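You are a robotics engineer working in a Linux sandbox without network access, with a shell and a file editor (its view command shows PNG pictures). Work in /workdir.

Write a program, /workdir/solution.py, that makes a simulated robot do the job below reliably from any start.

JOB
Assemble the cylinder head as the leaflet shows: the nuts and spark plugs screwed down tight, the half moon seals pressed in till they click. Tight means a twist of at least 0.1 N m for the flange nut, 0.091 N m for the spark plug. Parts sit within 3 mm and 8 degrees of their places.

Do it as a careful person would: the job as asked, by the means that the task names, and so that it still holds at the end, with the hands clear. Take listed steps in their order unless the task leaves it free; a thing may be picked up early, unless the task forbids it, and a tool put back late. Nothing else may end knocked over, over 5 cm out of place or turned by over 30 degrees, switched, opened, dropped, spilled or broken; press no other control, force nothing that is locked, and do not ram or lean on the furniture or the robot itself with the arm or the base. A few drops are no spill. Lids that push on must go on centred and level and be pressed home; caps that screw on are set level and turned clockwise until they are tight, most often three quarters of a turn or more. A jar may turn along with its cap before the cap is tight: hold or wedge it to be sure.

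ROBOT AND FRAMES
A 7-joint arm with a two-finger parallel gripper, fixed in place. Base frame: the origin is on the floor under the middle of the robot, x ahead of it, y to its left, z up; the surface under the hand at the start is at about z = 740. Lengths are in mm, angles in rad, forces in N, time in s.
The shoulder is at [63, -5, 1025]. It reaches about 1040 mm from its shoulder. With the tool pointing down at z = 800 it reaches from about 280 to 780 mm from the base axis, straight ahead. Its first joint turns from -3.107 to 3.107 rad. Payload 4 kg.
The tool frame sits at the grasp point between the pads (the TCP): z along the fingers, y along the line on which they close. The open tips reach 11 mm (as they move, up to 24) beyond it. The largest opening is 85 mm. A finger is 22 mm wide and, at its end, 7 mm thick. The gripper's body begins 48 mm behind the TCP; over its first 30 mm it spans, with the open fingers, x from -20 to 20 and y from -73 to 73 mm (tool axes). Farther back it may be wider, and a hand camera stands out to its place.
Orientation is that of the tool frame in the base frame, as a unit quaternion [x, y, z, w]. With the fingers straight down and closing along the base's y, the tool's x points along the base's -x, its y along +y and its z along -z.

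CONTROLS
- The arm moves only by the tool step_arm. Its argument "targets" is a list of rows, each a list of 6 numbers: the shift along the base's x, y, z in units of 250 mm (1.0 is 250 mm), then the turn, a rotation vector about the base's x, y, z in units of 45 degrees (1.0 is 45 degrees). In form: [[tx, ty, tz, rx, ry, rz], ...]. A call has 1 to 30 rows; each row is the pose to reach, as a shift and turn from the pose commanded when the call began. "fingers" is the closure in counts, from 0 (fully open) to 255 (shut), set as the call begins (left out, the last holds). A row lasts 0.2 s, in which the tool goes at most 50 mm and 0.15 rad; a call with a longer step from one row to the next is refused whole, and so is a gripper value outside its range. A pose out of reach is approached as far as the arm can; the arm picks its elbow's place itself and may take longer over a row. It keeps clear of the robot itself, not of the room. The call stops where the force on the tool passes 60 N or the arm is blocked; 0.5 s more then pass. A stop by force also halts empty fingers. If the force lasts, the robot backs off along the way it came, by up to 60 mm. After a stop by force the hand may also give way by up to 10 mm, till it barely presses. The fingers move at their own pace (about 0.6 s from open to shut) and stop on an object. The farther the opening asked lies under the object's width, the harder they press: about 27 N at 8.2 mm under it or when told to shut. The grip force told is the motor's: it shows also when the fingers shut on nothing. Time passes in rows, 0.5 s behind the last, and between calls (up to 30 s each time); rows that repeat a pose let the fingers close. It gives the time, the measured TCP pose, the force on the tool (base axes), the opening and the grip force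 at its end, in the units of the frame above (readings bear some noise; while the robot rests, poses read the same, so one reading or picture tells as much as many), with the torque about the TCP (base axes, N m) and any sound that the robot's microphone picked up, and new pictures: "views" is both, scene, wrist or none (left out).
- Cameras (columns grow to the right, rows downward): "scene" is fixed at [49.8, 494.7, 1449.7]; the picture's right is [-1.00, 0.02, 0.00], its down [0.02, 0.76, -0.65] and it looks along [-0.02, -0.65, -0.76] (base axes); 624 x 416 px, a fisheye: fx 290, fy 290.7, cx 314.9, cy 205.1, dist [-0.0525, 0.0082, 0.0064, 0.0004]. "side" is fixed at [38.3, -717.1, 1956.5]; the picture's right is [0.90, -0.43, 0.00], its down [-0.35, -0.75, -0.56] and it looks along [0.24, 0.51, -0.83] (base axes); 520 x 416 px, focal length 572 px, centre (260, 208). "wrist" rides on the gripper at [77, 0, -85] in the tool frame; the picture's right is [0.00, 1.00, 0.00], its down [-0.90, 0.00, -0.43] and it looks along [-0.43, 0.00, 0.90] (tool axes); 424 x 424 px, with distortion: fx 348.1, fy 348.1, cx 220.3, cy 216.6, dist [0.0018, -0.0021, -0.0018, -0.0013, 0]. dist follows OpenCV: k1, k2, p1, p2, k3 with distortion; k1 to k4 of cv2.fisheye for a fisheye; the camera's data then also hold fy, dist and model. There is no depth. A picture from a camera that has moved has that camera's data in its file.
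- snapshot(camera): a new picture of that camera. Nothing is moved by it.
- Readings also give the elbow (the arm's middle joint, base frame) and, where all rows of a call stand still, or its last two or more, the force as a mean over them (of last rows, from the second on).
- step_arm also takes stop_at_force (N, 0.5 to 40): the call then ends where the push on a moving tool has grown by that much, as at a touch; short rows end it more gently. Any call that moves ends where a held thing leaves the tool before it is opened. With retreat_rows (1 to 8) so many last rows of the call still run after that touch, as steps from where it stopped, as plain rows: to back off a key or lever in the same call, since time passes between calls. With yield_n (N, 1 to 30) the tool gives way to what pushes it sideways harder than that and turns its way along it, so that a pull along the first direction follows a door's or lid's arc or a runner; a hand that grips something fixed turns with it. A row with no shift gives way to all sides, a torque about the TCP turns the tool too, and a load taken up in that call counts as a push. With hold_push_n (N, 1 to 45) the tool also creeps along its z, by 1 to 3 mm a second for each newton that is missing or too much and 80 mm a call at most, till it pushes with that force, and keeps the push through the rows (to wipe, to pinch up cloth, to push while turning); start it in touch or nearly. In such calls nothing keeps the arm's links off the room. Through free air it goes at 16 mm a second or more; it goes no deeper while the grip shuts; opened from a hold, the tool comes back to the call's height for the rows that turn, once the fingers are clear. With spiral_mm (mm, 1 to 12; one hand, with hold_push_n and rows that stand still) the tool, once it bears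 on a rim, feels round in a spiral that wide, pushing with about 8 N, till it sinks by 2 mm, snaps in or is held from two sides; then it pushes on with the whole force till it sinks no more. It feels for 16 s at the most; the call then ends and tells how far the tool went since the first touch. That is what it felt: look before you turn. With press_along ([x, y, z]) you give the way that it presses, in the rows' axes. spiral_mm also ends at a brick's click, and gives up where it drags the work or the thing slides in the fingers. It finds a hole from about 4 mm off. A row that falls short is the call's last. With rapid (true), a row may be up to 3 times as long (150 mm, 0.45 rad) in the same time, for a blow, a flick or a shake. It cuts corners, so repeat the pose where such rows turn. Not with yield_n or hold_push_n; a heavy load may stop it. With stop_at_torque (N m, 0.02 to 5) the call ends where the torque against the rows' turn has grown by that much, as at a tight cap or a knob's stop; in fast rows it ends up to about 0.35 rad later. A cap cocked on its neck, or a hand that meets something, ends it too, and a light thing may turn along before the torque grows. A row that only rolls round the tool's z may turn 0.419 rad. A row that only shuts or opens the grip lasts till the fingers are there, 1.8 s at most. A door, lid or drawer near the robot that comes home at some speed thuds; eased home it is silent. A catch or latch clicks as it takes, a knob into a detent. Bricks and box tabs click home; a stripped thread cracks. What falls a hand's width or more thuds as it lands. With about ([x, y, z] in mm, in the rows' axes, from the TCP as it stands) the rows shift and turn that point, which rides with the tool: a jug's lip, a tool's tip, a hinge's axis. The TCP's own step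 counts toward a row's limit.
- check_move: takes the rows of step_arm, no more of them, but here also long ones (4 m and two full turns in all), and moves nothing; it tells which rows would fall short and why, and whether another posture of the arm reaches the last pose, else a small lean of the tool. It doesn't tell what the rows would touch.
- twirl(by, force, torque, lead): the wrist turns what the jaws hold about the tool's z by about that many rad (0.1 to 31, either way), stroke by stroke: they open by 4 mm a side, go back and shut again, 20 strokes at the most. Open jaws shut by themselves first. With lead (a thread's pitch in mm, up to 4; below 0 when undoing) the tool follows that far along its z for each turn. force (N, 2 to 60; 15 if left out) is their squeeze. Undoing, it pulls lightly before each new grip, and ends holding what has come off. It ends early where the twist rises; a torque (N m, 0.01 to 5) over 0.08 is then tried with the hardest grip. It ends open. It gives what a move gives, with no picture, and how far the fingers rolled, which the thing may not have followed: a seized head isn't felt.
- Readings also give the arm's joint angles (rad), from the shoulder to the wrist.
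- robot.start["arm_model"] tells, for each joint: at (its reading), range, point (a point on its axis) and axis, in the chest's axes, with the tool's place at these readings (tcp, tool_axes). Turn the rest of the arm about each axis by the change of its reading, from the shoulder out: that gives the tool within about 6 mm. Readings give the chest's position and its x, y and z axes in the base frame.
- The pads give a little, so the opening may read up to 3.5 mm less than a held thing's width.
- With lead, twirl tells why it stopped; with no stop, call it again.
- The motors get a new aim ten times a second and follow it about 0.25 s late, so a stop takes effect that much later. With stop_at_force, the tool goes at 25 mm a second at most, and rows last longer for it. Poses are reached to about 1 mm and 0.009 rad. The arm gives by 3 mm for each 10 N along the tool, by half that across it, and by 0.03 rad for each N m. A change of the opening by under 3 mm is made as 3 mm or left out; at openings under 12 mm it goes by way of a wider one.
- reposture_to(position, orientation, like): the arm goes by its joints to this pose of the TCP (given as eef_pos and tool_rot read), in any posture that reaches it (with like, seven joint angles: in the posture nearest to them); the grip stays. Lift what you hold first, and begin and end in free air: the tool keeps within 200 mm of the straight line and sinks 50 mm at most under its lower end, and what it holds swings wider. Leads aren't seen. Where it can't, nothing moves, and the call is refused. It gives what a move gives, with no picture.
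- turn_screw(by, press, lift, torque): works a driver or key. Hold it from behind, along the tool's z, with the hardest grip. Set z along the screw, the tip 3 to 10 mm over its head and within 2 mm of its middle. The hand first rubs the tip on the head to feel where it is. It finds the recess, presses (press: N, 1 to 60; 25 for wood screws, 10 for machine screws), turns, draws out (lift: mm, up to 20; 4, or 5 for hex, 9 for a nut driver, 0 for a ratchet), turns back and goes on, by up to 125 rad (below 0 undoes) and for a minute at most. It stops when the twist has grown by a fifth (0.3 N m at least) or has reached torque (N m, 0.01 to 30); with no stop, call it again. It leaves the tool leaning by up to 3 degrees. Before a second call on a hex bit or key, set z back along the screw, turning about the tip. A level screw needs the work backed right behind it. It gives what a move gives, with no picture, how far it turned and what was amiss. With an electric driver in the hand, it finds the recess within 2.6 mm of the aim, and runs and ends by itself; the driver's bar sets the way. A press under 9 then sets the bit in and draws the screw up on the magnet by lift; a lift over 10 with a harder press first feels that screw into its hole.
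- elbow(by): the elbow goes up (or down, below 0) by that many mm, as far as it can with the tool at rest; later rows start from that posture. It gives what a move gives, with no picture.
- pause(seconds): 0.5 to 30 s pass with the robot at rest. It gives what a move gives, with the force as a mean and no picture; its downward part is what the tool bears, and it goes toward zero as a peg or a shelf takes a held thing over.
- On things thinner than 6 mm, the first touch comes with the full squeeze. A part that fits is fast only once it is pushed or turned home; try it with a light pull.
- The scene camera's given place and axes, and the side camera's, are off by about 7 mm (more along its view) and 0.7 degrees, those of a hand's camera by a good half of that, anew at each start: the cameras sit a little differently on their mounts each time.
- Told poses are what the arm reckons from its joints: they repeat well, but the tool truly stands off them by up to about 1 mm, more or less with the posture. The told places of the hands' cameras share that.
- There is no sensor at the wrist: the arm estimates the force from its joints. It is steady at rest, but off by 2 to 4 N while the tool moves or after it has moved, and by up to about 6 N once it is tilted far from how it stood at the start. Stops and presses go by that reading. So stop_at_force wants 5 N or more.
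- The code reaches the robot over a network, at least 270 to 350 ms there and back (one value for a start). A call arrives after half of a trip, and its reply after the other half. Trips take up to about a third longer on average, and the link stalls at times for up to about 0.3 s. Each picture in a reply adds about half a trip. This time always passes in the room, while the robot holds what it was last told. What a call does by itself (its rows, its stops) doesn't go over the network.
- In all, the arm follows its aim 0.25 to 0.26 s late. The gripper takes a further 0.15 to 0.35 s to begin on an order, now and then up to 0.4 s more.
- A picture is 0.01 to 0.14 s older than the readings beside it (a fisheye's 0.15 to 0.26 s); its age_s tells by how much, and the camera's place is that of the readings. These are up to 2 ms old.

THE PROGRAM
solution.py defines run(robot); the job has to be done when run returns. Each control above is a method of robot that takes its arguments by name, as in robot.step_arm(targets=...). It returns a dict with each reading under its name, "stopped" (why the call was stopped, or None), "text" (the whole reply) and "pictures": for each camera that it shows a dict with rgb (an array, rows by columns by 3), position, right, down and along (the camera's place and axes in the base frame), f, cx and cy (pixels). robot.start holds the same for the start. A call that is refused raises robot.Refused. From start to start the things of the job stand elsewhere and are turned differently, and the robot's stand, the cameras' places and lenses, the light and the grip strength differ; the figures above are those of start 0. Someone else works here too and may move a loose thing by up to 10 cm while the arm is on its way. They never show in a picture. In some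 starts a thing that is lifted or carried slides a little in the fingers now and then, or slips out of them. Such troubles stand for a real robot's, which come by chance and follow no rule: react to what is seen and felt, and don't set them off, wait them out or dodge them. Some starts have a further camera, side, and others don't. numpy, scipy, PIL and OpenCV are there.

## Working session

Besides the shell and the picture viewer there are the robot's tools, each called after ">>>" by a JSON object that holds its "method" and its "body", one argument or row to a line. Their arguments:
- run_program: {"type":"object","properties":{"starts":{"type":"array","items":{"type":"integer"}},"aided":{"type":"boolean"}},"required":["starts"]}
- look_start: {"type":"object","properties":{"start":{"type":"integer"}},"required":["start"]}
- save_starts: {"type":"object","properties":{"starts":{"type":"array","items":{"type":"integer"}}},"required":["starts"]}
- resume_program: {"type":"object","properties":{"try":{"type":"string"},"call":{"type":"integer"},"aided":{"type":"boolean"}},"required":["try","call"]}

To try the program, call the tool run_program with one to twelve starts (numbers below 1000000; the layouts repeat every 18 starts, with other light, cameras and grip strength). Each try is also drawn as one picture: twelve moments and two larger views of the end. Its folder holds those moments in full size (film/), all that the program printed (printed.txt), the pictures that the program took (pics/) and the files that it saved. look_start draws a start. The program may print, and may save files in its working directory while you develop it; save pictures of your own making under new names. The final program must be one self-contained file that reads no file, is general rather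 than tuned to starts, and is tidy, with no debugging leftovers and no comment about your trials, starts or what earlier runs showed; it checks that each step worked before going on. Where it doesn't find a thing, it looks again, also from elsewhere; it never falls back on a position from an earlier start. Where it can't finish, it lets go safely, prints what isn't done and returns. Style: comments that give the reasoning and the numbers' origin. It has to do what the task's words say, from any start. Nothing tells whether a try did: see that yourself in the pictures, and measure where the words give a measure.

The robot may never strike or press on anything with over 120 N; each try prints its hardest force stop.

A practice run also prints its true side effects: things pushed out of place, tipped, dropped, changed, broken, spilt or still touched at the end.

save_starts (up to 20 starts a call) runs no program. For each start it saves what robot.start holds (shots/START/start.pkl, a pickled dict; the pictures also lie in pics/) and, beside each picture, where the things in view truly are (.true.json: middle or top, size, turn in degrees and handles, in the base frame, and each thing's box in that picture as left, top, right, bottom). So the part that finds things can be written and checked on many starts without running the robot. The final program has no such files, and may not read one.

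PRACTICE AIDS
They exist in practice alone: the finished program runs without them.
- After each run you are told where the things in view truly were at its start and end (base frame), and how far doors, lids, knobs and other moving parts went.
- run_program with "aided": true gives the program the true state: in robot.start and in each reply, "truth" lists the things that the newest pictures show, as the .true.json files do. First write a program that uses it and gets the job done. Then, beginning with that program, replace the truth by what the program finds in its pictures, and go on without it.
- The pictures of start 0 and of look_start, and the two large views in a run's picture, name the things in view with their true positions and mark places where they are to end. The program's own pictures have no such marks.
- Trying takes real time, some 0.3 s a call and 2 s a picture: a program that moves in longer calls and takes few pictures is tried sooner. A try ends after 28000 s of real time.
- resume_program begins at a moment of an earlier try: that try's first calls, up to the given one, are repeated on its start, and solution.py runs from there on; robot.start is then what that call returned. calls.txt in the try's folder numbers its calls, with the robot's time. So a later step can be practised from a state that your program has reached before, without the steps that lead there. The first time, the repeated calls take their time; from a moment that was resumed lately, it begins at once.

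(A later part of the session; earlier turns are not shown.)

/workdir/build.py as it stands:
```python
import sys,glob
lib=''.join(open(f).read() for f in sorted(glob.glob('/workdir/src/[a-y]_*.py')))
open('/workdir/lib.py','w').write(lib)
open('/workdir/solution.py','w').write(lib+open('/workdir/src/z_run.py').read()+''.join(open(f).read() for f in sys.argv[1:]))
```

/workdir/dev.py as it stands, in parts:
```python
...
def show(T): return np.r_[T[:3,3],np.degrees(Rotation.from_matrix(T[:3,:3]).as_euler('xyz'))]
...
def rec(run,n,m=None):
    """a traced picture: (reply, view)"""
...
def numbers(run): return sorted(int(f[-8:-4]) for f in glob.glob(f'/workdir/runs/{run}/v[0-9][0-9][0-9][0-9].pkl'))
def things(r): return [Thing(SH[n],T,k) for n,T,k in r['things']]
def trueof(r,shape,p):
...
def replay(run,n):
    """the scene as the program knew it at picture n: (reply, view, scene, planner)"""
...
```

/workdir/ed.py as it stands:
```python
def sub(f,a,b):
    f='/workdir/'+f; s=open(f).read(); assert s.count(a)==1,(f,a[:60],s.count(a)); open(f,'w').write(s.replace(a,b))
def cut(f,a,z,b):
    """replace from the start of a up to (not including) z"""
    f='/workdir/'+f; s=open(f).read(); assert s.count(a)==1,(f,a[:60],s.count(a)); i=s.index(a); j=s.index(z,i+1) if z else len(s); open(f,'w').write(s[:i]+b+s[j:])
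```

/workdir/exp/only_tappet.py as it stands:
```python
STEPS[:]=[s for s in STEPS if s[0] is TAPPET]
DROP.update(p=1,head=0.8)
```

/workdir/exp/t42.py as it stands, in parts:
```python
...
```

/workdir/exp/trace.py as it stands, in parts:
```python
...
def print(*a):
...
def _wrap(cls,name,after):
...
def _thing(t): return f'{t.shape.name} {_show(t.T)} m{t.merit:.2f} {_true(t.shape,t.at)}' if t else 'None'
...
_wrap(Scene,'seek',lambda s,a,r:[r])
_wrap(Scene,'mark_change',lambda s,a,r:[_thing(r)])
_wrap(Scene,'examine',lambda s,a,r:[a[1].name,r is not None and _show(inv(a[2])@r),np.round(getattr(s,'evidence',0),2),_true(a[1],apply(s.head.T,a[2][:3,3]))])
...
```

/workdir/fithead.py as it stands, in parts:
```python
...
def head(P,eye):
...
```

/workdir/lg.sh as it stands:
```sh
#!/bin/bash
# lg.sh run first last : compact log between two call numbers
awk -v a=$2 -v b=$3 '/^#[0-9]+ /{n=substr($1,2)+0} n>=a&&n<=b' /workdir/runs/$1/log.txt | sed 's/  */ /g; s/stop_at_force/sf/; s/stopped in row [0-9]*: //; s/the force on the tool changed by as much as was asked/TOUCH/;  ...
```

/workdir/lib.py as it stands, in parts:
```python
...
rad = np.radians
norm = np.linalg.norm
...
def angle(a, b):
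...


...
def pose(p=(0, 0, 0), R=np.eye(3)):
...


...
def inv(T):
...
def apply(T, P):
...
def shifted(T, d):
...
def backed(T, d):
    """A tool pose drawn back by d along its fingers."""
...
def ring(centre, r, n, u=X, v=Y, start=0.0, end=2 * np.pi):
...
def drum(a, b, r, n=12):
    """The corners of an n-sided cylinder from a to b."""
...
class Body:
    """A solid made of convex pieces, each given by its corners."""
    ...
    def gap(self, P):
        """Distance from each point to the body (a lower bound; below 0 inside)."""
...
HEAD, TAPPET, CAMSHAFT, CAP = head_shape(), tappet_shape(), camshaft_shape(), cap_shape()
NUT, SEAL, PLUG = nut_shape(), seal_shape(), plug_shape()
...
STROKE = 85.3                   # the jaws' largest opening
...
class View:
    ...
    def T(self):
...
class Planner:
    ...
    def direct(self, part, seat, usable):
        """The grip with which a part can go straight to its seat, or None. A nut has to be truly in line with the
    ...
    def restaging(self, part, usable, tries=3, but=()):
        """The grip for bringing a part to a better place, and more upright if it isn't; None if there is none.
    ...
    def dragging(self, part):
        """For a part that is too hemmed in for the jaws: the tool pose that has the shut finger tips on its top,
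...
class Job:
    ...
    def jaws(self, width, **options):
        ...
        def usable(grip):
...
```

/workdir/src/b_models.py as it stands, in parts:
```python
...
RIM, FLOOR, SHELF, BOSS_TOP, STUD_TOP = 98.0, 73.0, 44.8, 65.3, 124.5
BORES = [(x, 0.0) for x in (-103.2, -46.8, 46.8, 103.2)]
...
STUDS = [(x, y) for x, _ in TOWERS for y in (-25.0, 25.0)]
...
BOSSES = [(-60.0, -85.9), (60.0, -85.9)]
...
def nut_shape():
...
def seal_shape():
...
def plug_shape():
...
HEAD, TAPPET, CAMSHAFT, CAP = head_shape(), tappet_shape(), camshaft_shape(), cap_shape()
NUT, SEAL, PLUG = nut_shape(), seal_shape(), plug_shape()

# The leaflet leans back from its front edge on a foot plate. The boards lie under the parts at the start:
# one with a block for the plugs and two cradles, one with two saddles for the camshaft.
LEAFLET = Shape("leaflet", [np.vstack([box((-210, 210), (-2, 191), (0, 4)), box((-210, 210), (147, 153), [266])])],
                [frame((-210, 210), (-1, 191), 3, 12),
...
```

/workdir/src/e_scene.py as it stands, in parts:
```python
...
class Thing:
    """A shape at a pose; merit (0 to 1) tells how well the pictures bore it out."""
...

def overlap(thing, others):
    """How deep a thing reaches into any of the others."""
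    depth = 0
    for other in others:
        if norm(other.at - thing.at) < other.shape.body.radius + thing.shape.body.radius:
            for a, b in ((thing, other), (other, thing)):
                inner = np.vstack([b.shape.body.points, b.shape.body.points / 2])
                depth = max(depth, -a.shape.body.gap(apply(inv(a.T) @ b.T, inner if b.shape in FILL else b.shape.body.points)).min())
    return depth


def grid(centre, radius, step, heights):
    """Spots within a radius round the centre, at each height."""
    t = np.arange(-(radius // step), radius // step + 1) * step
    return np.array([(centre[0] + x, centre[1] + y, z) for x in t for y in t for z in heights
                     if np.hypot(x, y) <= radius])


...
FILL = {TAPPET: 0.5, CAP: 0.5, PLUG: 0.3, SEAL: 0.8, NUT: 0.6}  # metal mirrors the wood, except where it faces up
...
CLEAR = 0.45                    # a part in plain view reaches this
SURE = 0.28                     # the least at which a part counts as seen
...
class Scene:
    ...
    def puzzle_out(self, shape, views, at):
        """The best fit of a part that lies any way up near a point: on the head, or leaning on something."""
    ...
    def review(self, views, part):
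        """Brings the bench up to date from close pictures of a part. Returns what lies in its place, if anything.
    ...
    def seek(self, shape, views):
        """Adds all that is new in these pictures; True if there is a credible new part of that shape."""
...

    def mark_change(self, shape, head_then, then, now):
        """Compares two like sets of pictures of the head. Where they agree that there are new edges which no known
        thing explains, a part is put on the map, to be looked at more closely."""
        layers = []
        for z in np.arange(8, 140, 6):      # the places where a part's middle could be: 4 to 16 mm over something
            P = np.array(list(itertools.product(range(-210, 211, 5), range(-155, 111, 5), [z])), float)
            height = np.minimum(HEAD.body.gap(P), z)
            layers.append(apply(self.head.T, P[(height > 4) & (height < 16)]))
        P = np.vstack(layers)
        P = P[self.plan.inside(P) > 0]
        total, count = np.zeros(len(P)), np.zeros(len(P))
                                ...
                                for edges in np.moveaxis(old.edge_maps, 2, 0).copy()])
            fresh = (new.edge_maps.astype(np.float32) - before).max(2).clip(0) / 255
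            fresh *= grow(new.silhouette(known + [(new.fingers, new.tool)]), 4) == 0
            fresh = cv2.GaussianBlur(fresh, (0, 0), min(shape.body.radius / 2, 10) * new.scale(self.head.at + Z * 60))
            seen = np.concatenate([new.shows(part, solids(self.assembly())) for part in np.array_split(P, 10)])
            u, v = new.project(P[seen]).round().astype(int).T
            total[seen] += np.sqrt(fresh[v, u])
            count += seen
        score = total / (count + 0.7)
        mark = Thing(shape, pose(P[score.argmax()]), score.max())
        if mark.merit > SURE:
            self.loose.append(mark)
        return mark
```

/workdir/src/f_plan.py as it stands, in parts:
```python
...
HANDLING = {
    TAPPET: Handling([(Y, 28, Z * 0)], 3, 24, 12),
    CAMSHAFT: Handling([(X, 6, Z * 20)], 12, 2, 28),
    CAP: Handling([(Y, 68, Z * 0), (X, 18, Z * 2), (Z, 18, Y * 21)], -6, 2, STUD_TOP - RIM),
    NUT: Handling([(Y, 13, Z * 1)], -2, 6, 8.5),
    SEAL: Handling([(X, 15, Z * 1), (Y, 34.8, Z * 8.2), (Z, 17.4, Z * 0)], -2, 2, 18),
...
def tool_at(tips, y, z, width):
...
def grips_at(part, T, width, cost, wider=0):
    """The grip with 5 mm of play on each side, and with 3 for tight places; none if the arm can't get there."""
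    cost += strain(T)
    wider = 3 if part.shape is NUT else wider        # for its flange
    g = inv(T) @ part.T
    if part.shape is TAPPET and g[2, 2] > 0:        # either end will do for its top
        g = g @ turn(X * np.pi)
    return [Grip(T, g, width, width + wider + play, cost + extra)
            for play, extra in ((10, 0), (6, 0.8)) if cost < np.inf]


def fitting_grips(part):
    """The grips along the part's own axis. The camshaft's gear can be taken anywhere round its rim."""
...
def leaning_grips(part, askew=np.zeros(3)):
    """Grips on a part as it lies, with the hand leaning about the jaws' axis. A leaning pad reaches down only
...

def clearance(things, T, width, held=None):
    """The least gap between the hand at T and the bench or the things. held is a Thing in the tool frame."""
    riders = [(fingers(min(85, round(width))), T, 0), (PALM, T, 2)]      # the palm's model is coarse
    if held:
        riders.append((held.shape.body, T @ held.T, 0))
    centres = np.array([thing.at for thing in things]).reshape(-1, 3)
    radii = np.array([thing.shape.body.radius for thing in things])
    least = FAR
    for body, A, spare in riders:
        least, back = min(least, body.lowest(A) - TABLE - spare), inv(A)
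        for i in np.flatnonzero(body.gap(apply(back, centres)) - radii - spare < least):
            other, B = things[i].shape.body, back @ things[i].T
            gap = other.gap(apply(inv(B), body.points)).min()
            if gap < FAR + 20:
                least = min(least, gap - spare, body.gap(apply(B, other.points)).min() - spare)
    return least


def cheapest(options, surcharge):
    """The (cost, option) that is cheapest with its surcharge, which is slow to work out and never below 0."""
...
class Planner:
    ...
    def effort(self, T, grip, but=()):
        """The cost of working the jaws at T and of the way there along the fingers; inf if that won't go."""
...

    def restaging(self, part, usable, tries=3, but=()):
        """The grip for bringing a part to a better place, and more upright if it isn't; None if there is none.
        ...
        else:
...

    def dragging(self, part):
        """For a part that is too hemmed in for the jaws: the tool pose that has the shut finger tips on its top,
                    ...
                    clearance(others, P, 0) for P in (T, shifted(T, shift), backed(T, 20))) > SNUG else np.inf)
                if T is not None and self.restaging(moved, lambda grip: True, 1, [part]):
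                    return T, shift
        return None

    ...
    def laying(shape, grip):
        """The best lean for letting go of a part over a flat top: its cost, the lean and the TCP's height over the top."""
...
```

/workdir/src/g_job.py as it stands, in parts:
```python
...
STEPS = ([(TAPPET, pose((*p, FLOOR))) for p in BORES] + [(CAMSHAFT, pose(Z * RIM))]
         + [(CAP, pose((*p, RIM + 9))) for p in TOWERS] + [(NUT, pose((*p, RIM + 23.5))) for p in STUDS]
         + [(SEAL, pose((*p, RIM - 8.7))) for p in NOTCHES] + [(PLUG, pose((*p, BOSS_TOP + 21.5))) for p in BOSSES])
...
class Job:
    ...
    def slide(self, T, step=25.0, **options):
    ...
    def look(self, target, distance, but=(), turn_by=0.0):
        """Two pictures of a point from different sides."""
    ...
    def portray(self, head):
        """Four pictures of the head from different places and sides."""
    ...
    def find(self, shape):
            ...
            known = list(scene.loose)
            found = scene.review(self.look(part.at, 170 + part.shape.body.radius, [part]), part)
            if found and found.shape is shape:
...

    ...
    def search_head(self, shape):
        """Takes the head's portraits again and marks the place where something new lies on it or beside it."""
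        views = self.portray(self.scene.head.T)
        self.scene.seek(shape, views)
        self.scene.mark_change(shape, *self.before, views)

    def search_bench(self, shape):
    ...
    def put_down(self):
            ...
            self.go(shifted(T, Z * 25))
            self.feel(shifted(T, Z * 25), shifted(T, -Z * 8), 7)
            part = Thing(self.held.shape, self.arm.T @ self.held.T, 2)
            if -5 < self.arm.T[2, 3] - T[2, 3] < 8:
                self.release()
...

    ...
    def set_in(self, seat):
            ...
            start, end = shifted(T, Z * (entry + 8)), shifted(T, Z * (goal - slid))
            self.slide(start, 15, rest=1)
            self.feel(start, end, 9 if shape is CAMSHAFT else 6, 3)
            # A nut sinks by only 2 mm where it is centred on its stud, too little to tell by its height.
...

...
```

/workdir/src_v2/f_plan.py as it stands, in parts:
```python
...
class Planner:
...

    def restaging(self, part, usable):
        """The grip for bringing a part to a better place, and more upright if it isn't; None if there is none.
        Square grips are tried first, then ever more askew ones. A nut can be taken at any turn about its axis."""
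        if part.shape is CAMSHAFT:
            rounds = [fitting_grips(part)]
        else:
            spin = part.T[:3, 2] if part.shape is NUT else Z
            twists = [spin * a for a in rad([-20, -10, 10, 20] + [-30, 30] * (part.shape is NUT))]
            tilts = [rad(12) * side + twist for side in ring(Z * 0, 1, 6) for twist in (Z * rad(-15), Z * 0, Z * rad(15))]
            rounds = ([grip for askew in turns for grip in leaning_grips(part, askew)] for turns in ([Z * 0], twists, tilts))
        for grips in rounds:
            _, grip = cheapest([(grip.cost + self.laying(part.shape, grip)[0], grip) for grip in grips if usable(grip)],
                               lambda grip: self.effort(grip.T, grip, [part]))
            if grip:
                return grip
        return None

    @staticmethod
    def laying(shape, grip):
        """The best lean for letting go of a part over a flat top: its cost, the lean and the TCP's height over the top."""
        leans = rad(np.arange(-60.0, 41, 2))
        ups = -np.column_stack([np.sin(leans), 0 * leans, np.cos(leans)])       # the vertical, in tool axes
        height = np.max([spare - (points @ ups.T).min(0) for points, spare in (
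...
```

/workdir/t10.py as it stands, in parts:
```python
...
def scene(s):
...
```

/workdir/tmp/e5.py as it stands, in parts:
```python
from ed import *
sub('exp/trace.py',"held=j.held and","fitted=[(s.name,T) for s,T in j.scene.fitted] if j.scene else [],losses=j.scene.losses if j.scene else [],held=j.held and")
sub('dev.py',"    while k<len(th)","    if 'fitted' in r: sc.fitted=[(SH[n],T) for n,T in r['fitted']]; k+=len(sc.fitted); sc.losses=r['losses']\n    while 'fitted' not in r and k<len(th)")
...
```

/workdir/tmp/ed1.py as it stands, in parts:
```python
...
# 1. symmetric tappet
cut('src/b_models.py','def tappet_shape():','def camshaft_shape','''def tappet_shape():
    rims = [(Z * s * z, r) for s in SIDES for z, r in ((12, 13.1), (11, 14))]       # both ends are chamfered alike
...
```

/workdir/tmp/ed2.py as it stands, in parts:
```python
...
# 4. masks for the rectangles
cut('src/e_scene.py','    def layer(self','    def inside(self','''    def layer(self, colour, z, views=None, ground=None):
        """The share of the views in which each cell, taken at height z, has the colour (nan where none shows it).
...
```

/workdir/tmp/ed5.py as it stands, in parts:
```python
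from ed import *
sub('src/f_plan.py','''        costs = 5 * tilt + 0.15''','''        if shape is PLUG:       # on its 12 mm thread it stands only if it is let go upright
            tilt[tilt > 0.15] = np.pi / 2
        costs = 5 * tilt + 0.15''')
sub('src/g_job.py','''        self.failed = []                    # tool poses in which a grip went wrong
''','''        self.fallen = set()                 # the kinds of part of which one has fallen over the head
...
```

```bash
cd /workdir && cat > tmp/ed6.py <<'EOF'
from ed import *
sub('src/b_models.py','''NUT, SEAL, PLUG = nut_shape(), seal_shape(), plug_shape()
''','''NUT, SEAL, PLUG = nut_shape(), seal_shape(), plug_shape()
# Bodies have no holes, so here a part may seem to reach into the head: in the bores and plug holes, round the studs.
SOCKETS = Body([drum((*p, low), (*p, high), r) for places, low, high, r in (
    (BORES, FLOOR - 13, FLOOR + 1, 16.5), (BOSSES, BOSS_TOP - 14, BOSS_TOP + 1, 8), (STUDS, RIM, STUD_TOP + 1, 5)) for p in places])
''')
cut('src/e_scene.py','def overlap(thing','def grid(','''def overlap(thing, others):
    """How deep a thing reaches into any of the others."""
    depth = 0
    for other in others:
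        if norm(other.at - thing.at) < other.shape.body.radius + thing.shape.body.radius:
            for a, b in ((thing, other), (other, thing)):
                P = b.shape.body.points
                P = apply(b.T, np.vstack([P, P / 2]) if b.shape in FILL else P)     # a small part's inside too
                if other.shape is HEAD:
                    P = P[SOCKETS.gap(apply(inv(other.T), P)) > 0]
                depth = max(depth, -a.shape.body.gap(apply(inv(a.T), P)).min(initial=0))
    return depth


''')
sub('src/e_scene.py','''    def mark_change(self, shape, head_then, then, now):
        """Compares two like sets of pictures of the head. Where they agree that there are new edges which no known
        thing explains, a part is put on the map, to be looked at more closely."""''','''    def changes(self, shape, head_then, then, now):
        """Compares two like sets of pictures of the head. Returns up to three places where they agree that there
        are new edges which no known thing explains, each as a part to be looked at more closely."""''')
cut('src/e_scene.py','''        score = total / (count + 0.7)''',None,'''        score, marks = total / (count + 0.7), []
        while len(marks) < 3 and score.max() > SURE:
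            marks.append(Thing(shape, pose(P[score.argmax()]), score.max()))
            score[norm(P - marks[-1].at, axis=1) < 22] = 0
        return marks
''')
sub('src/g_job.py','''        """Takes the head's portraits again and marks the place where something new lies on it or beside it."""
        views = self.portray(self.scene.head.T)
        self.scene.seek(shape, views)
        self.scene.mark_change(shape, *self.before, views)
''','''        """Takes the head's portraits again and looks closely where something new lies on it or beside it."""
        views = self.portray(self.scene.head.T)
        self.scene.seek(shape, views)
        for mark in self.scene.changes(shape, *self.before, views):
            if self.look_closely(mark):
                break

    def look_closely(self, part):
        return self.scene.review(self.look(part.at, 170 + part.shape.body.radius, [part]), part)
''')
sub('src/g_job.py','found = scene.review(self.look(part.at, 170 + part.shape.body.radius, [part]), part)','found = self.look_closely(part)')
sub('src/g_job.py','''            self.slide(start, 15, rest=1)
''','''            self.slide(start, 5, rest=1, stop_at_force=12)
''')
sub('src/g_job.py','''shifted(T, -Z * 8), 7)
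            part = Thing(self.held.shape, self.arm.T @ self.held.T, 2)
            if -5 < self.arm.T[2, 3] - T[2, 3] < 8:''','''shifted(T, -Z * 20), 7)
            part = Thing(self.held.shape, self.arm.T @ self.held.T, 2)
            if self.arm.stopped and self.arm.T[2, 3] < T[2, 3] + 8:''')
sub('exp/trace.py',"_wrap(Scene,'mark_change',lambda s,a,r:[_thing(r)])","_wrap(Scene,'changes',lambda s,a,r:[_thing(t) for t in r])")
EOF
./py tmp/ed6.py; python build.py; cat > exp/t44.py <<'EOF'
from dev import *
import sys
# (run, portraits before, portraits now, close views)
for run,now,close in [('020_start6',[31,32,33,34],[35,36]),('020_start6',[55,56,57,58],[59,60]),('020_start3',[30,31,32,33],[34,35]),('020_start0',[171,172,173,174],[175,176]),('019_start4',[75,76,77,78],[79,80])]:
    r,v,sc,pl=replay(run,now[-1]); V=[rec(run,n,v.mount)[1] for n in now]
    B=[n for n in numbers(run) if 'portray' in rec(run,n,v.mount)[0]['tag'] and n<20][-4:]
    shape=PLUG if '019' in run else TAPPET
    marks=sc.changes(shape,sc.head.T,[rec(run,n,v.mount)[1] for n in B],V)
    H=inv(sc.head.T); tr=trueof(r,shape,marks[0].at)
    print(run,now[0],'true',apply(H,tr['centre']).round(),tr['tilt'],[(apply(H,m.at).round(),round(m.merit,2)) for m in marks])
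    V=[rec(run,n,v.mount)[1] for n in close]
    for m in marks:
        t=sc.puzzle_out(shape,V,m.at); print('    ',show(H@t.T),'tilt',np.degrees(angle(t.T[:3,2],Z)).round(),round(t.merit,2))
        if t.merit>CLEAR:
            sc.loose.append(t); g=pl.direct(t,STEPS[0][1],lambda g:True); g2=g or pl.restaging(t,lambda g:True); w=None if g2 else pl.dragging(t)
            print('        ','direct' if g else ('restage',show(H@g2.T)) if g2 else w and ('drag',w[1]@sc.head.T[:3,:3])); break
EOF
./py exp/t44.py
```

```text
020_start6 31 true [-118.    0.   87.] 0 [(array([-95.,   5., 104.]), np.float64(0.42)), (array([-125.,   10.,   80.]), np.float64(0.4)), (array([-105.,   -5.,   86.]), np.float64(0.39))]
     [-91.85  -7.52 113.54  58.46 -56.43  24.25] tilt 73.0 0.3
     [-119.3     0.01   88.2     1.83    0.15 -129.7 ] tilt 2.0 0.58
         direct
020_start6 55 true [-101.    1.   83.] 59 [(array([-115.,    5.,   86.]), np.float64(0.47)), (array([-95.,   5., 104.]), np.float64(0.46)), (array([-135.,   15.,   80.]), np.float64(0.46))]
     [-101.62    0.45   83.26   59.79   -8.55   95.69] tilt 60.0 0.52
         ('restage', array([-108.28,   -3.26,  103.43, -171.45,   -0.01,    5.69]))
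020_start3 30 true [-105.    2.   83.] 56 [(array([-110.,    5.,   80.]), np.float64(0.47)), (array([-95.,   5.,  98.]), np.float64(0.46)), (array([-90.,  20.,  80.]), np.float64(0.35))]
     [-103.99    1.25   82.16  -49.95  -30.56    7.29] tilt 56.0 0.6
         None
020_start0 171 true [103.   1.  82.] 127 [(array([ 95.,   0., 104.]), np.float64(0.47)), (array([105.,  10.,  86.]), np.float64(0.46)), (array([90., -5., 80.]), np.float64(0.41))]
     [102.82  -5.01  94.53 -63.42  18.13 -69.1 ] tilt 65.0 0.36
     [ 102.19    2.29   82.69   34.75  -43.2  -114.59] tilt 53.0 0.65
         None
019_start4 75 true [ 60. -86.  92.] 0 [(array([ 60., -85.,  80.]), np.float64(0.4)), (array([ 75., -95.,  62.]), np.float64(0.29)), (array([ 40., -95.,  80.]), np.float64(0.28))]
     [ 60.05 -86.31  91.49  -0.07  -0.26 -34.61] tilt 0.0 0.62
         direct
```

```bash
cd /workdir && cat > tmp/ed7.py <<'EOF'
from ed import *
sub('src/f_plan.py','''def clearance(things''','''def crude_grips(part):
    """Upright grips across a part from any side; the jaws turn it as they shut."""
    P, width = apply(part.T, part.shape.body.points), min(jaws[1] for jaws in HANDLING[part.shape].jaws)
    return [grip for y in ring(Z * 0, 1, 24) if np.ptp(P @ y) < STROKE - 12 for depth in (10, 7, 4)
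            for grip in grips_at(part, tool_at(part.at - Z * depth, y, -Z, width), width, 6 / depth, np.ptp(P @ y) - width)]


def clearance(things''')
sub('src/f_plan.py','    wider = 3 if part.shape is NUT else wider        # for its flange\n','    wider = max(wider, 3 * (part.shape is NUT))     # for its flange\n')
cut('src/f_plan.py','    def restaging(','    def dragging(','''    def restaging(self, part, usable):
        """The grip for bringing a part to a better place, and more upright if it isn't; None if there is none.
        Square grips are tried first, then ever more askew ones. A nut can be taken at any turn about its axis."""
        def rounds():
            if part.shape is CAMSHAFT:
                yield fitting_grips(part)
                return
            spin = part.T[:3, 2] if part.shape is NUT else Z
            twists = [spin * a for a in rad([-20, -10, 10, 20] + [-30, 30] * (part.shape is NUT))]
            tilts = [rad(12) * side + Z * twist for side in ring(Z * 0, 1, 6) for twist in rad([-15, 0, 15])]
            for turns in ([Z * 0], twists, tilts):
                yield [grip for askew in turns for grip in leaning_grips(part, askew)]
            yield crude_grips(part)

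        for grips in rounds():
            _, grip = cheapest([(grip.cost + self.laying(part.shape, grip)[0], grip) for grip in grips if usable(grip)],
                               lambda grip: self.effort(grip.T, grip, [part]))
            if grip:
                return grip
        return None

''')
sub('src/f_plan.py','''                if T is not None and self.restaging(moved, lambda grip: True, 1, [part]):
''','''                if T is not None and any(self.effort(grip.T, grip, [part]) < np.inf for grip in crude_grips(moved)):
''')
EOF
./py tmp/ed7.py; python build.py; ./py exp/t44.py | grep -A1 "tilt 5[36]"; sed -i '/^# lying plugs/,$d' exp/t42.py; ./py exp/t42.py
```

```text
     [-103.99    1.25   82.16  -49.95  -30.56    7.29] tilt 56.0 0.6
         ('restage', array([-103.99,    1.24,   99.05,  179.98,   -0.01, -178.4 ]))
--
     [ 102.19    2.29   82.69   34.75  -43.2  -114.59] tilt 53.0 0.65
         None
(array([ 101.54,   25.21,  123.16, -179.98,    0.01,   67.26]), array([  1.52, -11.9 ,  -0.  ])) 0.09145116806030273
(125, 27) ('drag', array([ 7.27, -9.55, -0.  ])) 14s
(120, 28) None 14s
(130, 28) ('drag', array([  1.52, -11.9 ,  -0.  ])) 12s
(-125, -27) ('drag', array([-7.27,  9.55,  0.  ])) 11s
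(28, 28) None 13s
```

```bash
cd /workdir && cat > exp/t45.py <<'EOF'
from dev import *
r,v,sc,pl=replay('020_start0',174); H=sc.head.T
t=Thing(TAPPET,H@pose((102.19,2.29,82.69),Rotation.from_euler('xyz',[34.75,-43.2,-114.59],degrees=True).as_matrix())); sc.loose.append(t)
th=sc.things([t])
for q in th:
    if norm(q.at-t.at)<120: print(q.shape.name,apply(inv(H),q.at).round())
for g in crude_grips(t)[1::2]:
    c=[round(float(clearance(th,g.T,w)),1) for w in (g.opening,g.width)]
    if min(c)>-1.5: print(show(inv(H)@g.T),round(g.opening,1),c,[round(float(clearance(th,backed(g.T,d),g.opening)),1) for d in (3.5,15,30,45)])
EOF
./py exp/t45.py
```

```text
tappet [47.  0. 73.]
[102.19   2.29  96.58 180.     0.    -6.61] 42.1 [-0.1, -0.3] [-0.1, 3.8, 6.2, 7.9]
[102.19   2.29  99.58 180.     0.    -6.61] 42.1 [-0.1, -0.1] [-0.1, 3.8, 7.9, 7.9]
[102.19   2.29 102.58 180.     0.    -6.61] 42.1 [-0.1, -0.1] [-0.1, 3.8, 7.9, 7.9]
[102.19   2.29  96.58 180.     0.     8.39] 41.4 [-0.4, -0.4] [-0.4, 3.2, 6.0, 7.8]
[102.19   2.29  99.58 180.     0.     8.39] 41.4 [-0.4, -0.4] [-0.4, 3.2, 7.8, 7.8]
[102.19   2.29 102.58 180.     0.     8.39] 41.4 [-0.4, -0.4] [-0.4, 3.2, 7.8, 7.8]
[ 102.19    2.29   96.58 -180.     -0.    173.39] 42.1 [-0.1, -0.3] [-0.1, 3.8, 6.2, 7.9]
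[ 102.19    2.29   99.58 -180.     -0.    173.39] 42.1 [-0.1, -0.1] [-0.1, 3.8, 7.9, 7.9]
[ 102.19    2.29  102.58 -180.     -0.    173.39] 42.1 [-0.1, -0.1] [-0.1, 3.8, 7.9, 7.9]
[ 102.19    2.29   96.58 -180.     -0.   -171.61] 41.4 [-0.4, -0.4] [-0.4, 3.2, 6.0, 7.8]
[ 102.19    2.29   99.58 -180.     -0.   -171.61] 41.4 [-0.4, -0.4] [-0.4, 3.2, 7.8, 7.8]
[ 102.19    2.29  102.58 -180.     -0.   -171.61] 41.4 [-0.4, -0.4] [-0.4, 3.2, 7.8, 7.8]
```

```bash
cd /workdir && cat > tmp/ed8.py <<'EOF'
from ed import *
cut('src/f_plan.py','def crude_grips(part):','def clearance(things','''def crude_grips(part):
    """Upright grips across a part from any side; the jaws turn it as they shut."""
    P, width = apply(part.T, part.shape.body.points), min(jaws[1] for jaws in HANDLING[part.shape].jaws)
    grips = []
    for y, depth, shift in itertools.product(ring(Z * 0, 1, 36), (8, 4), (-3, 0, 3)):
        span = np.ptp(P @ y)
        if span < STROKE - 12:
            T = tool_at(part.at - Z * depth + np.cross(y, Z) * shift, y, -Z, width)
            grips += grips_at(part, T, width, 6 / depth + abs(shift) / 6, span - width)
    return grips


''')
EOF
./py tmp/ed8.py; python build.py; ./py exp/t44.py | grep -A1 "tilt 5[36]"; python build.py exp/trace.py exp/drop.py exp/only_tappet.py
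```

```text
     [-103.99    1.25   82.16  -49.95  -30.56    7.29] tilt 56.0 0.6
         ('restage', array([-106.98,    1.15,  102.05,  179.98,   -0.01, -178.4 ]))
--
     [ 102.19    2.29   82.69   34.75  -43.2  -114.59] tilt 53.0 0.65
         ('restage', array([105.18,   2.47,  98.58, 180.  ,   0.  ,   3.39]))
```

>>> {"method": "run_program", "body": {
  "starts": [0,3,6,14],
  "aided": true
}}

```text
start 0: the program ran to its end; ended at 605 s after 176 calls; force stops 0; side effects: none; picture: runs/021_start0/film.png
truly, at the start (base frame, mm): cylinder head middle [389.0, 34.0, 803.0], turned 97.0 degrees; bucket tappet middle [406.0, 336.0, 761.0], turned -175.0 degrees; bucket tappet middle [404.0, 292.0, 761.0], turned -95.0 degrees; bucket tappet middle [475.0, 357.0, 761.0], turned -95.0 degrees; bucket tappet middle [451.0, 296.0, 761.0], turned 65.0 degrees; camshaft middle [450.0, -235.0, 781.0], turned 0.0 degrees; cam bearing cap middle [284.0, -329.0, 749.0], turned 0.0 degrees; cam bearing cap middle [532.0, -311.0, 758.0], turned -112.0 degrees; flange nut middle [456.0, -331.0, 754.0], turned -54.0 degrees; flange nut middle [577.0, -358.0, 754.0], turned -117.0 degrees; flange nut middle [374.0, -426.0, 745.0], turned -72.0 degrees; flange nut middle [541.0, -83.0, 745.0], turned 86.0 degrees; spark plug middle [335.0, 369.0, 782.0], turned -95.0 degrees; spark plug middle [329.0, 299.0, 782.0], turned -95.0 degrees; half moon seal middle [524.0, 219.0, 748.0], turned -94.0 degrees; half moon seal middle [581.0, 113.0, 749.0], turned 129.0 degrees
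truly, at the end (base frame, mm): cylinder head middle [389.0, 34.0, 803.0], turned 97.0 degrees; bucket tappet middle [371.0, -15.0, 813.0], turned 41.0 degrees; bucket tappet middle [361.0, 78.0, 813.0], turned 121.0 degrees; bucket tappet middle [354.0, 134.0, 813.0], turned -88.0 degrees; bucket tappet middle [377.0, -71.0, 813.0], turned -57.0 degrees; camshaft middle [450.0, -235.0, 781.0], turned 0.0 degrees; cam bearing cap middle [284.0, -329.0, 749.0], turned 0.0 degrees; cam bearing cap middle [532.0, -311.0, 758.0], turned -112.0 degrees; flange nut middle [456.0, -331.0, 754.0], turned -54.0 degrees; flange nut middle [577.0, -358.0, 754.0], turned -117.0 degrees; flange nut middle [374.0, -426.0, 745.0], turned -72.0 degrees; flange nut middle [541.0, -83.0, 745.0], turned 86.0 degrees; spark plug middle [335.0, 369.0, 782.0], turned -95.0 degrees; spark plug middle [329.0, 299.0, 782.0], turned -95.0 degrees; half moon seal middle [529.0, 219.0, 748.0], turned -113.0 degrees; half moon seal middle [581.0, 113.0, 749.0], turned 129.0 degrees
102s #23 Trying again: the tappet slipped out of the jaws.
180s #47 Trying again: DROPPED tappet over head from [397.  81. 902.].
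303s #82 Trying again: DROPPED tappet over head from [359.  78. 901.].
367s #101 Trying again: the tappet slipped out of the jaws.
543s #157 Trying again: DROPPED tappet  from [534.   9. 901.].
603s #175 The cylinder head is assembled.
605s #176 end

start 3: the program ran to its end; ended at 767 s after 201 calls; force stops 0; side effects: none; picture: runs/021_start3/film.png
truly, at the start (base frame, mm): cylinder head middle [410.0, -17.0, 803.0], turned -92.0 degrees; bucket tappet middle [405.0, 330.0, 761.0], turned 56.0 degrees; bucket tappet middle [415.0, 260.0, 761.0], turned -92.0 degrees; bucket tappet middle [481.0, 329.0, 761.0], turned -92.0 degrees; bucket tappet middle [468.0, 286.0, 761.0], turned -102.0 degrees; camshaft middle [450.0, -235.0, 781.0], turned 0.0 degrees; cam bearing cap middle [409.0, -447.0, 749.0], turned 140.0 degrees; cam bearing cap middle [396.0, -332.0, 758.0], turned -99.0 degrees; flange nut middle [495.0, -307.0, 754.0], turned 150.0 degrees; flange nut middle [543.0, 66.0, 745.0], turned -79.0 degrees; flange nut middle [338.0, -370.0, 754.0], turned -40.0 degrees; flange nut middle [533.0, -463.0, 745.0], turned -12.0 degrees; spark plug middle [342.0, 332.0, 782.0], turned -92.0 degrees; spark plug middle [340.0, 262.0, 782.0], turned -92.0 degrees; half moon seal middle [422.0, 199.0, 750.0], turned -178.0 degrees; half moon seal middle [275.0, 236.0, 749.0], turned 38.0 degrees
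truly, at the end (base frame, mm): cylinder head middle [410.0, -17.0, 803.0], turned -92.0 degrees; bucket tappet middle [436.0, 29.0, 813.0], turned -134.0 degrees; bucket tappet middle [433.0, -65.0, 813.0], turned 77.0 degrees; bucket tappet middle [431.0, -121.0, 813.0], turned -21.0 degrees; bucket tappet middle [438.0, 85.0, 813.0], turned 68.0 degrees; camshaft middle [450.0, -235.0, 781.0], turned 0.0 degrees; cam bearing cap middle [409.0, -447.0, 749.0], turned 140.0 degrees; cam bearing cap middle [396.0, -332.0, 758.0], turned -99.0 degrees; flange nut middle [495.0, -307.0, 754.0], turned 150.0 degrees; flange nut middle [543.0, 66.0, 745.0], turned -79.0 degrees; flange nut middle [338.0, -370.0, 754.0], turned -40.0 degrees; flange nut middle [533.0, -463.0, 745.0], turned -12.0 degrees; spark plug middle [342.0, 332.0, 782.0], turned -92.0 degrees; spark plug middle [340.0, 262.0, 782.0], turned -92.0 degrees; half moon seal middle [422.0, 199.0, 750.0], turned -178.0 degrees; half moon seal middle [275.0, 236.0, 749.0], turned 38.0 degrees
103s #23 Trying again: DROPPED tappet over head from [437.  85. 900.].
278s #69 Trying again: DROPPED tappet over head from [436.  28. 902.].
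474s #121 Trying again: DROPPED tappet over head from [434. -66. 902.].
589s #155 Trying again: DROPPED tappet over head from [443. -11. 901.].
765s #200 The cylinder head is assembled.
767s #201 end

start 6: the program ran to its end; ended at 906 s after 233 calls; force stops 0; side effects: none; picture: runs/021_start6/film.png
truly, at the start (base frame, mm): cylinder head middle [486.0, 321.0, 803.0], turned -45.0 degrees; bucket tappet middle [191.0, 537.0, 761.0], turned -45.0 degrees; bucket tappet middle [221.0, 504.0, 761.0], turned -145.0 degrees; bucket tappet middle [237.0, 583.0, 761.0], turned -45.0 degrees; bucket tappet middle [278.0, 548.0, 761.0], turned 56.0 degrees; camshaft middle [626.0, 152.0, 781.0], turned 45.0 degrees; cam bearing cap middle [837.0, 119.0, 754.0], turned -126.0 degrees; cam bearing cap middle [791.0, 160.0, 758.0], turned 137.0 degrees; flange nut middle [629.0, 82.0, 754.0], turned -54.0 degrees; flange nut middle [599.0, -56.0, 745.0], turned -34.0 degrees; flange nut middle [469.0, 55.0, 745.0], turned -19.0 degrees; flange nut middle [752.0, 81.0, 754.0], turned -2.0 degrees; spark plug middle [138.0, 484.0, 782.0], turned -45.0 degrees; spark plug middle [187.0, 435.0, 782.0], turned -45.0 degrees; half moon seal middle [338.0, 717.0, 749.0], turned 164.0 degrees; half moon seal middle [150.0, 383.0, 749.0], turned 64.0 degrees
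truly, at the end (base frame, mm): cylinder head middle [486.0, 321.0, 803.0], turned -45.0 degrees; bucket tappet middle [471.0, 371.0, 813.0], turned 179.0 degrees; bucket tappet middle [536.0, 304.0, 813.0], turned -37.0 degrees; bucket tappet middle [431.0, 411.0, 813.0], turned 6.0 degrees; bucket tappet middle [576.0, 264.0, 813.0], turned -60.0 degrees; camshaft middle [626.0, 152.0, 781.0], turned 45.0 degrees; cam bearing cap middle [837.0, 119.0, 754.0], turned -126.0 degrees; cam bearing cap middle [791.0, 160.0, 758.0], turned 137.0 degrees; flange nut middle [629.0, 82.0, 754.0], turned -54.0 degrees; flange nut middle [599.0, -56.0, 745.0], turned -34.0 degrees; flange nut middle [469.0, 55.0, 745.0], turned -19.0 degrees; flange nut middle [752.0, 81.0, 754.0], turned -2.0 degrees; spark plug middle [138.0, 484.0, 782.0], turned -45.0 degrees; spark plug middle [187.0, 435.0, 782.0], turned -45.0 degrees; half moon seal middle [338.0, 717.0, 749.0], turned 164.0 degrees; half moon seal middle [150.0, 383.0, 749.0], turned 64.0 degrees
114s #25 Trying again: DROPPED tappet over head from [431. 411. 901.].
221s #60 Trying again: DROPPED tappet over head from [433. 405. 901.].
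311s #88 Trying again: DROPPED tappet  from [373. 408. 901.].
678s #170 Trying again: the fingers met something on the way to the tappet.
746s #191 Trying again: DROPPED tappet over head from [488. 335. 901.].
904s #232 The cylinder head is assembled.
906s #233 end

start 14: the program ran to its end; ended at 650 s after 174 calls; force stops 0; side effects: none; picture: runs/021_start14/film.png
truly, at the start (base frame, mm): cylinder head middle [380.0, 401.0, 803.0], turned -34.0 degrees; bucket tappet middle [115.0, 594.0, 761.0], turned -47.0 degrees; bucket tappet middle [156.0, 572.0, 761.0], turned 118.0 degrees; bucket tappet middle [162.0, 639.0, 761.0], turned -47.0 degrees; bucket tappet middle [210.0, 588.0, 761.0], turned -47.0 degrees; camshaft middle [526.0, 210.0, 781.0], turned 45.0 degrees; cam bearing cap middle [361.0, 211.0, 749.0], turned 22.0 degrees; cam bearing cap middle [784.0, 147.0, 749.0], turned 85.0 degrees; flange nut middle [587.0, 178.0, 754.0], turned -45.0 degrees; flange nut middle [706.0, 215.0, 754.0], turned 48.0 degrees; flange nut middle [462.0, 64.0, 749.0], turned 66.0 degrees; flange nut middle [585.0, 98.0, 754.0], turned 170.0 degrees; spark plug middle [60.0, 542.0, 782.0], turned -47.0 degrees; spark plug middle [108.0, 492.0, 782.0], turned -47.0 degrees; half moon seal middle [61.0, 605.0, 758.0], turned -147.0 degrees; half moon seal middle [167.0, 393.0, 749.0], turned 177.0 degrees
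truly, at the end (base frame, mm): cylinder head middle [380.0, 401.0, 803.0], turned -34.0 degrees; bucket tappet middle [308.0, 479.0, 813.0], turned -14.0 degrees; bucket tappet middle [433.0, 395.0, 813.0], turned -157.0 degrees; bucket tappet middle [509.0, 323.0, 850.0], turned 30.0 degrees; bucket tappet middle [355.0, 448.0, 813.0], turned 14.0 degrees; camshaft middle [526.0, 210.0, 781.0], turned 45.0 degrees; cam bearing cap middle [361.0, 211.0, 749.0], turned 22.0 degrees; cam bearing cap middle [784.0, 147.0, 749.0], turned 85.0 degrees; flange nut middle [587.0, 178.0, 754.0], turned -45.0 degrees; flange nut middle [706.0, 215.0, 754.0], turned 48.0 degrees; flange nut middle [462.0, 64.0, 749.0], turned 66.0 degrees; flange nut middle [585.0, 98.0, 754.0], turned 170.0 degrees; spark plug middle [60.0, 542.0, 782.0], turned -47.0 degrees; spark plug middle [108.0, 492.0, 782.0], turned -47.0 degrees; half moon seal middle [61.0, 606.0, 758.0], turned -147.0 degrees; half moon seal middle [167.0, 393.0, 749.0], turned 177.0 degrees
102s #23 Trying again: DROPPED tappet  from [294. 495. 902.].
190s #51 Trying again: DROPPED tappet  from [245. 554. 901.].
284s #79 Trying again: DROPPED tappet over head from [433. 395. 901.].
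479s #136 Trying again: DROPPED tappet over head from [480. 364. 902.].
607s #161 Trying again: the arm stopped: out of reach.
610s #162 Trying again: the arm stopped: out of reach.
613s #163 Trying again: the arm stopped: out of reach.
640s #170 Trying again: the arm stopped: out of reach.
641s #171 Trying again: the arm stopped: out of reach.
648s #173 STUCK no tappet is to be found
648s #173 The cylinder head is assembled.
650s #174 end
```

```bash
cd /workdir && ./lg.sh 021_start14 136 174 260 | grep -v "^ *$" | head -70
```

```text
#136 479s _carry_drop<set_in<_install_on 3 {'fingers': 112} [103.3 -0. 166.7] F [1. -0.6 -0.] w 48.3 
!! Trying again: DROPPED tappet over head from [480. 364. 902.].
#137 480s recover<_install_on 2 [102.6 0.3 196.8] F [0.1 -0.2 -0.9] w 48.3 
#138 484s go<look<measure_head 11 [111.4 24.5 209.4] F [0.6 -0.9 -0.1] w 85.2 PIC
#139 487s go<look<measure_head 13 [54.1 14.4 202.] F [1.1 -0.5 0.4] w 85.2 PIC
 fit fit_head cylinder head n2 d=[-0.2 -0.2 -0. -0. -0. -0.] m0.65 seen695
 measure_head: [394. 421.5 740. -0. -0. -33.7] TRUE d=[-1. -1. 0.5] yaw -34.0 tilt 0
 examine: tappet False 0 TRUE d=[-46.9 30.7 0.] yaw -157.0 tilt 0
#140 492s go<look<search_near 13 [118.4 68.5 222.3] F [-1.2 -0.6 0.5] w 85.2 PIC
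#141 496s go<look<search_near 17 [154.9 -46.3 222.] F [-0.4 1.7 0.5] w 85.2 PIC
 seek: False
#142 504s look_from_above<portray<search_head 21 [-28.7 -30.8 243.4] F [0.6 -0.4 -0.3] w 85.2 
#143 506s look_from_above<portray<search_head 10 [-107.6 -23.9 250.8] F [0.4 -0.7 1.] w 85.2 PIC
#144 510s look_from_above<portray<search_head 15 [-70. -26. 258.4] F [0. -0. 0.2] w 85.2 PIC
#145 513s look_from_above<portray<search_head 6 [75.8 49.4 243.1] F [-0.7 0. -0.5] w 85.2 PIC
#146 517s look_from_above<portray<search_head 15 [106.3 -32.6 252.8] F [0.1 0.6 1.5] w 85.2 PIC
 seek: False
 changes: tappet [513.3 312. 832. 0. 0. 0.] m0.30 TRUE d=[-4.3 11. 18.] yaw 30.0 tilt 0
#147 529s go<look<look_closely 12 [162. -22.3 166.9] F [-0.4 0.2 -0.8] w 85.2 PIC
#148 532s go<look<look_closely 13 [143.4 -16. 164.2] F [-0.5 -0.5 1.3] w 85.2 PIC
 review: was tappet [513.3 312. 832. 0. 0. 0.] m0.30 TRUE d=[-4.3 11. 18.] yaw 30.0 tilt 0 
 now None
#149 540s go<look<look_closely 15 [-351. -75.4 133.2] F [-0.3 -0.6 0.8] w 85.2 PIC
#150 544s go<look<look_closely 13 [-319.3 -68. 129.1] F [0.6 -1.4 0.4] w 85.2 PIC
 review: was spark plug [60.4 542.4 782.6 0.1 0.6 42.5] m0.55 TRUE d=[-0.4 -0.4 -0.6] yaw -47.0 tilt 0 
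 now spark plug [60.4 542.4 783.5 0. 0. 43.6] m0.60 TRUE d=[-0.4 -0.4 -1.5] yaw -47.0 tilt 0
#151 548s go<look<look_closely 3 [-252.2 -84.6 128.8] F [0.4 -0.1 0.4] w 85.2 PIC
#152 551s go<look<look_closely 13 [-282.7 -91.5 132.8] F [2. -0.8 -0.6] w 85.2 PIC
 review: was spark plug [108.3 491.3 782.5 0.1 0.2 42.4] m0.58 TRUE d=[-0.3 0.7 -0.5] yaw -47.0 tilt 0 
 now spark plug [108.5 491.5 783.5 0. 0. 42.5] m0.59 TRUE d=[-0.5 0.5 -1.5] yaw -47.0 tilt 0
#153 557s go<look<look_closely 15 [62.8 -180.3 95.2] F [-0.2 0.3 2.6] w 85.2 PIC
#154 561s go<look<look_closely 13 [94.5 -184. 100.3] F [-0.2 -0.2 0.5] w 85.2 PIC
 review: was bearing cap [360.4 210.4 748.2 -0.6 3.6 22.] m0.62 TRUE d=[0.6 0.6 0.8] yaw 22.0 tilt 0 
 now bearing cap [360.9 210.1 749. 0. -0.1 22.1] m0.67 TRUE d=[0.1 0.9 -0.] yaw 22.0 tilt 0
#155 567s go<look<look_closely 17 [466.5 -20. 97.7] F [-1.6 0.2 1.6] w 85.2 PIC
#156 572s go<look<look_closely 17 [448.7 0.3 95.1] F [0.7 0.1 1.8] w 85.2 PIC
 review: was bearing cap [784.1 147.1 748.1 -0.5 1. 84.9] m0.65 TRUE d=[-0.1 -0.1 0.9] yaw 85.0 tilt 0 
 now bearing cap [783.8 147. 749. 0. -0. 84.9] m0.73 TRUE d=[0.2 -0. -0.] yaw 85.0 tilt 0
#157 579s go<look<look_closely 22 [-172.8 -145.6 85.8] F [0.3 0.9 1.4] w 85.2 PIC
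#158 583s go<look<look_closely 17 [-176.1 -152.2 85.4] F [-0.3 -0.1 0.3] w 85.2 PIC
 review: was half moon seal [166.7 392.2 747.7 -0.7 -0.5 176.6] m0.67 TRUE d=[0.3 0.8 1.3] yaw 177.0 tilt 0 
 now half moon seal [167.5 393.1 748.7 -0. 0.1 -3.5] m0.69 TRUE d=[-0.5 -0.1 0.3] yaw 177.0 tilt 0
#159 590s go<look<look_closely 19 [-381.5 -27.3 94.9] F [-0. -0.7 1.2] w 85.2 PIC
#160 596s go<look<look_closely 25 [-360.9 -41.1 93.] F [0.2 -0.6 0.9] w 85.2 PIC
 review: was half moon seal [61. 605.9 757.7 -8.5 1.3 32.5] m0.71 TRUE d=[-0. 0.1 0.3] yaw -147.0 tilt 8 
 now half moon seal [60.8 606.3 757.7 7.7 -0.5 -147.8] m0.49 TRUE d=[0.2 -0.3 0.3] yaw -147.0 tilt 8
#161 607s look_from_above<sweep<search_bench 27 [-330.6 -311.5 309.2] F [0.9 -1.1 0.6] w 85.2 out of reach, approached as far as the arm can: row 27 (row 27: the arm would meet the robot's body; short by 3.0 mm and 0.07 rad)
!! Trying again: the arm stopped: out of reach.
#162 610s recover<_install_on 2 [-327. -314.3 323.7] F [0.5 -1. 0.1] w 85.2 out of reach, approached as far as the arm can: row 2 (row 2: the arm would meet the robot's body; short by 15.0 mm and 0.0 rad)
!! Trying again: the arm stopped: out of reach.
#163 613s go<look<measure_head 14 [-103.7 -172.4 250.9] F [-0.2 -0.9 2.5] w 85.2 PIC out of reach, approached as far as the arm can: row 7 (row 7: the arm would meet the robot's body; short by 32.0 mm and 0.052 rad)
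!! Trying again: the arm stopped: out of reach.
#164 615s recover<_install_on 2 [-102.6 -175.9 280.8] F [1.4 0.6 -0.1] w 85.2 
#165 619s go<look<measure_head 9 [114.5 22.4 209.2] F [1.1 -0.4 0.4] w 85.2 PIC
#166 624s go<look<measure_head 17 [77.3 -1.1 210.2] F [0.6 0.7 0.8] w 85.2 PIC
 fit fit_head cylinder head n2 d=[-0.1 0.1 0. -0. -0. 0.1] m0.68 seen743
 measure_head: [394. 421.6 740. -0. -0. -33.6] TRUE d=[-1. -1.1 0.5] yaw -34.0 tilt 0
 examine: tappet False 0 TRUE d=[-47. 30.5 -0.] yaw -157.0 tilt 0
#167 630s look_from_above<sweep<search_bench 26 [343.1 -337.3 271.8] F [-0.6 -0.9 1.1] w 85.2 PIC
#168 633s look_from_above<sweep<search_bench 9 [178.5 -161.3 272.1] F [1.1 -0.1 1.] w 85.2 PIC
#169 636s look_from_above<sweep<search_bench 9 [-53.1 -100. 272.4] F [-0.6 0.8 1.9] w 85.2 PIC
#170 640s look_from_above<sweep<search_bench 9 [-270.1 -166.5 308.7] F [1.1 -0.1 0.6] w 85.2 PIC out of reach, approached as far as the arm can: row 7 (row 7: the arm would meet the robot's body; short by 14.0 mm and 0.035 rad)
!! Trying again: the arm stopped: out of reach.
#171 641s recover<_install_on 2 [-269.9 -166.4 308.7] F [1.2 -0.2 0.7] w 85.2 out of reach, approached as far as the arm can: row 1 (row 1: the arm would meet the robot's body; short by 15.0 mm and 0.0 rad)
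!! Trying again: the arm stopped: out of reach.
#172 644s go<look<measure_head 10 [55.7 14.6 201.4] F [-1.4 0.4 1.7] w 85.2 PIC
#173 648s go<look<measure_head 13 [109.9 24.8 209.6] F [-0.1 -0.3 1.4] w 85.2 PIC
 fit fit_head cylinder head n2 d=[0.2 -0.2 -0. -0. -0. -0.] m0.66 seen697
 measure_head: [394. 421.4 740. -0. -0. -33.6] TRUE d=[-1. -0.8 0.5] yaw -34.0 tilt 0
 examine: tappet False 0 TRUE d=[-47. 30.8 0.] yaw -157.0 tilt 0
```

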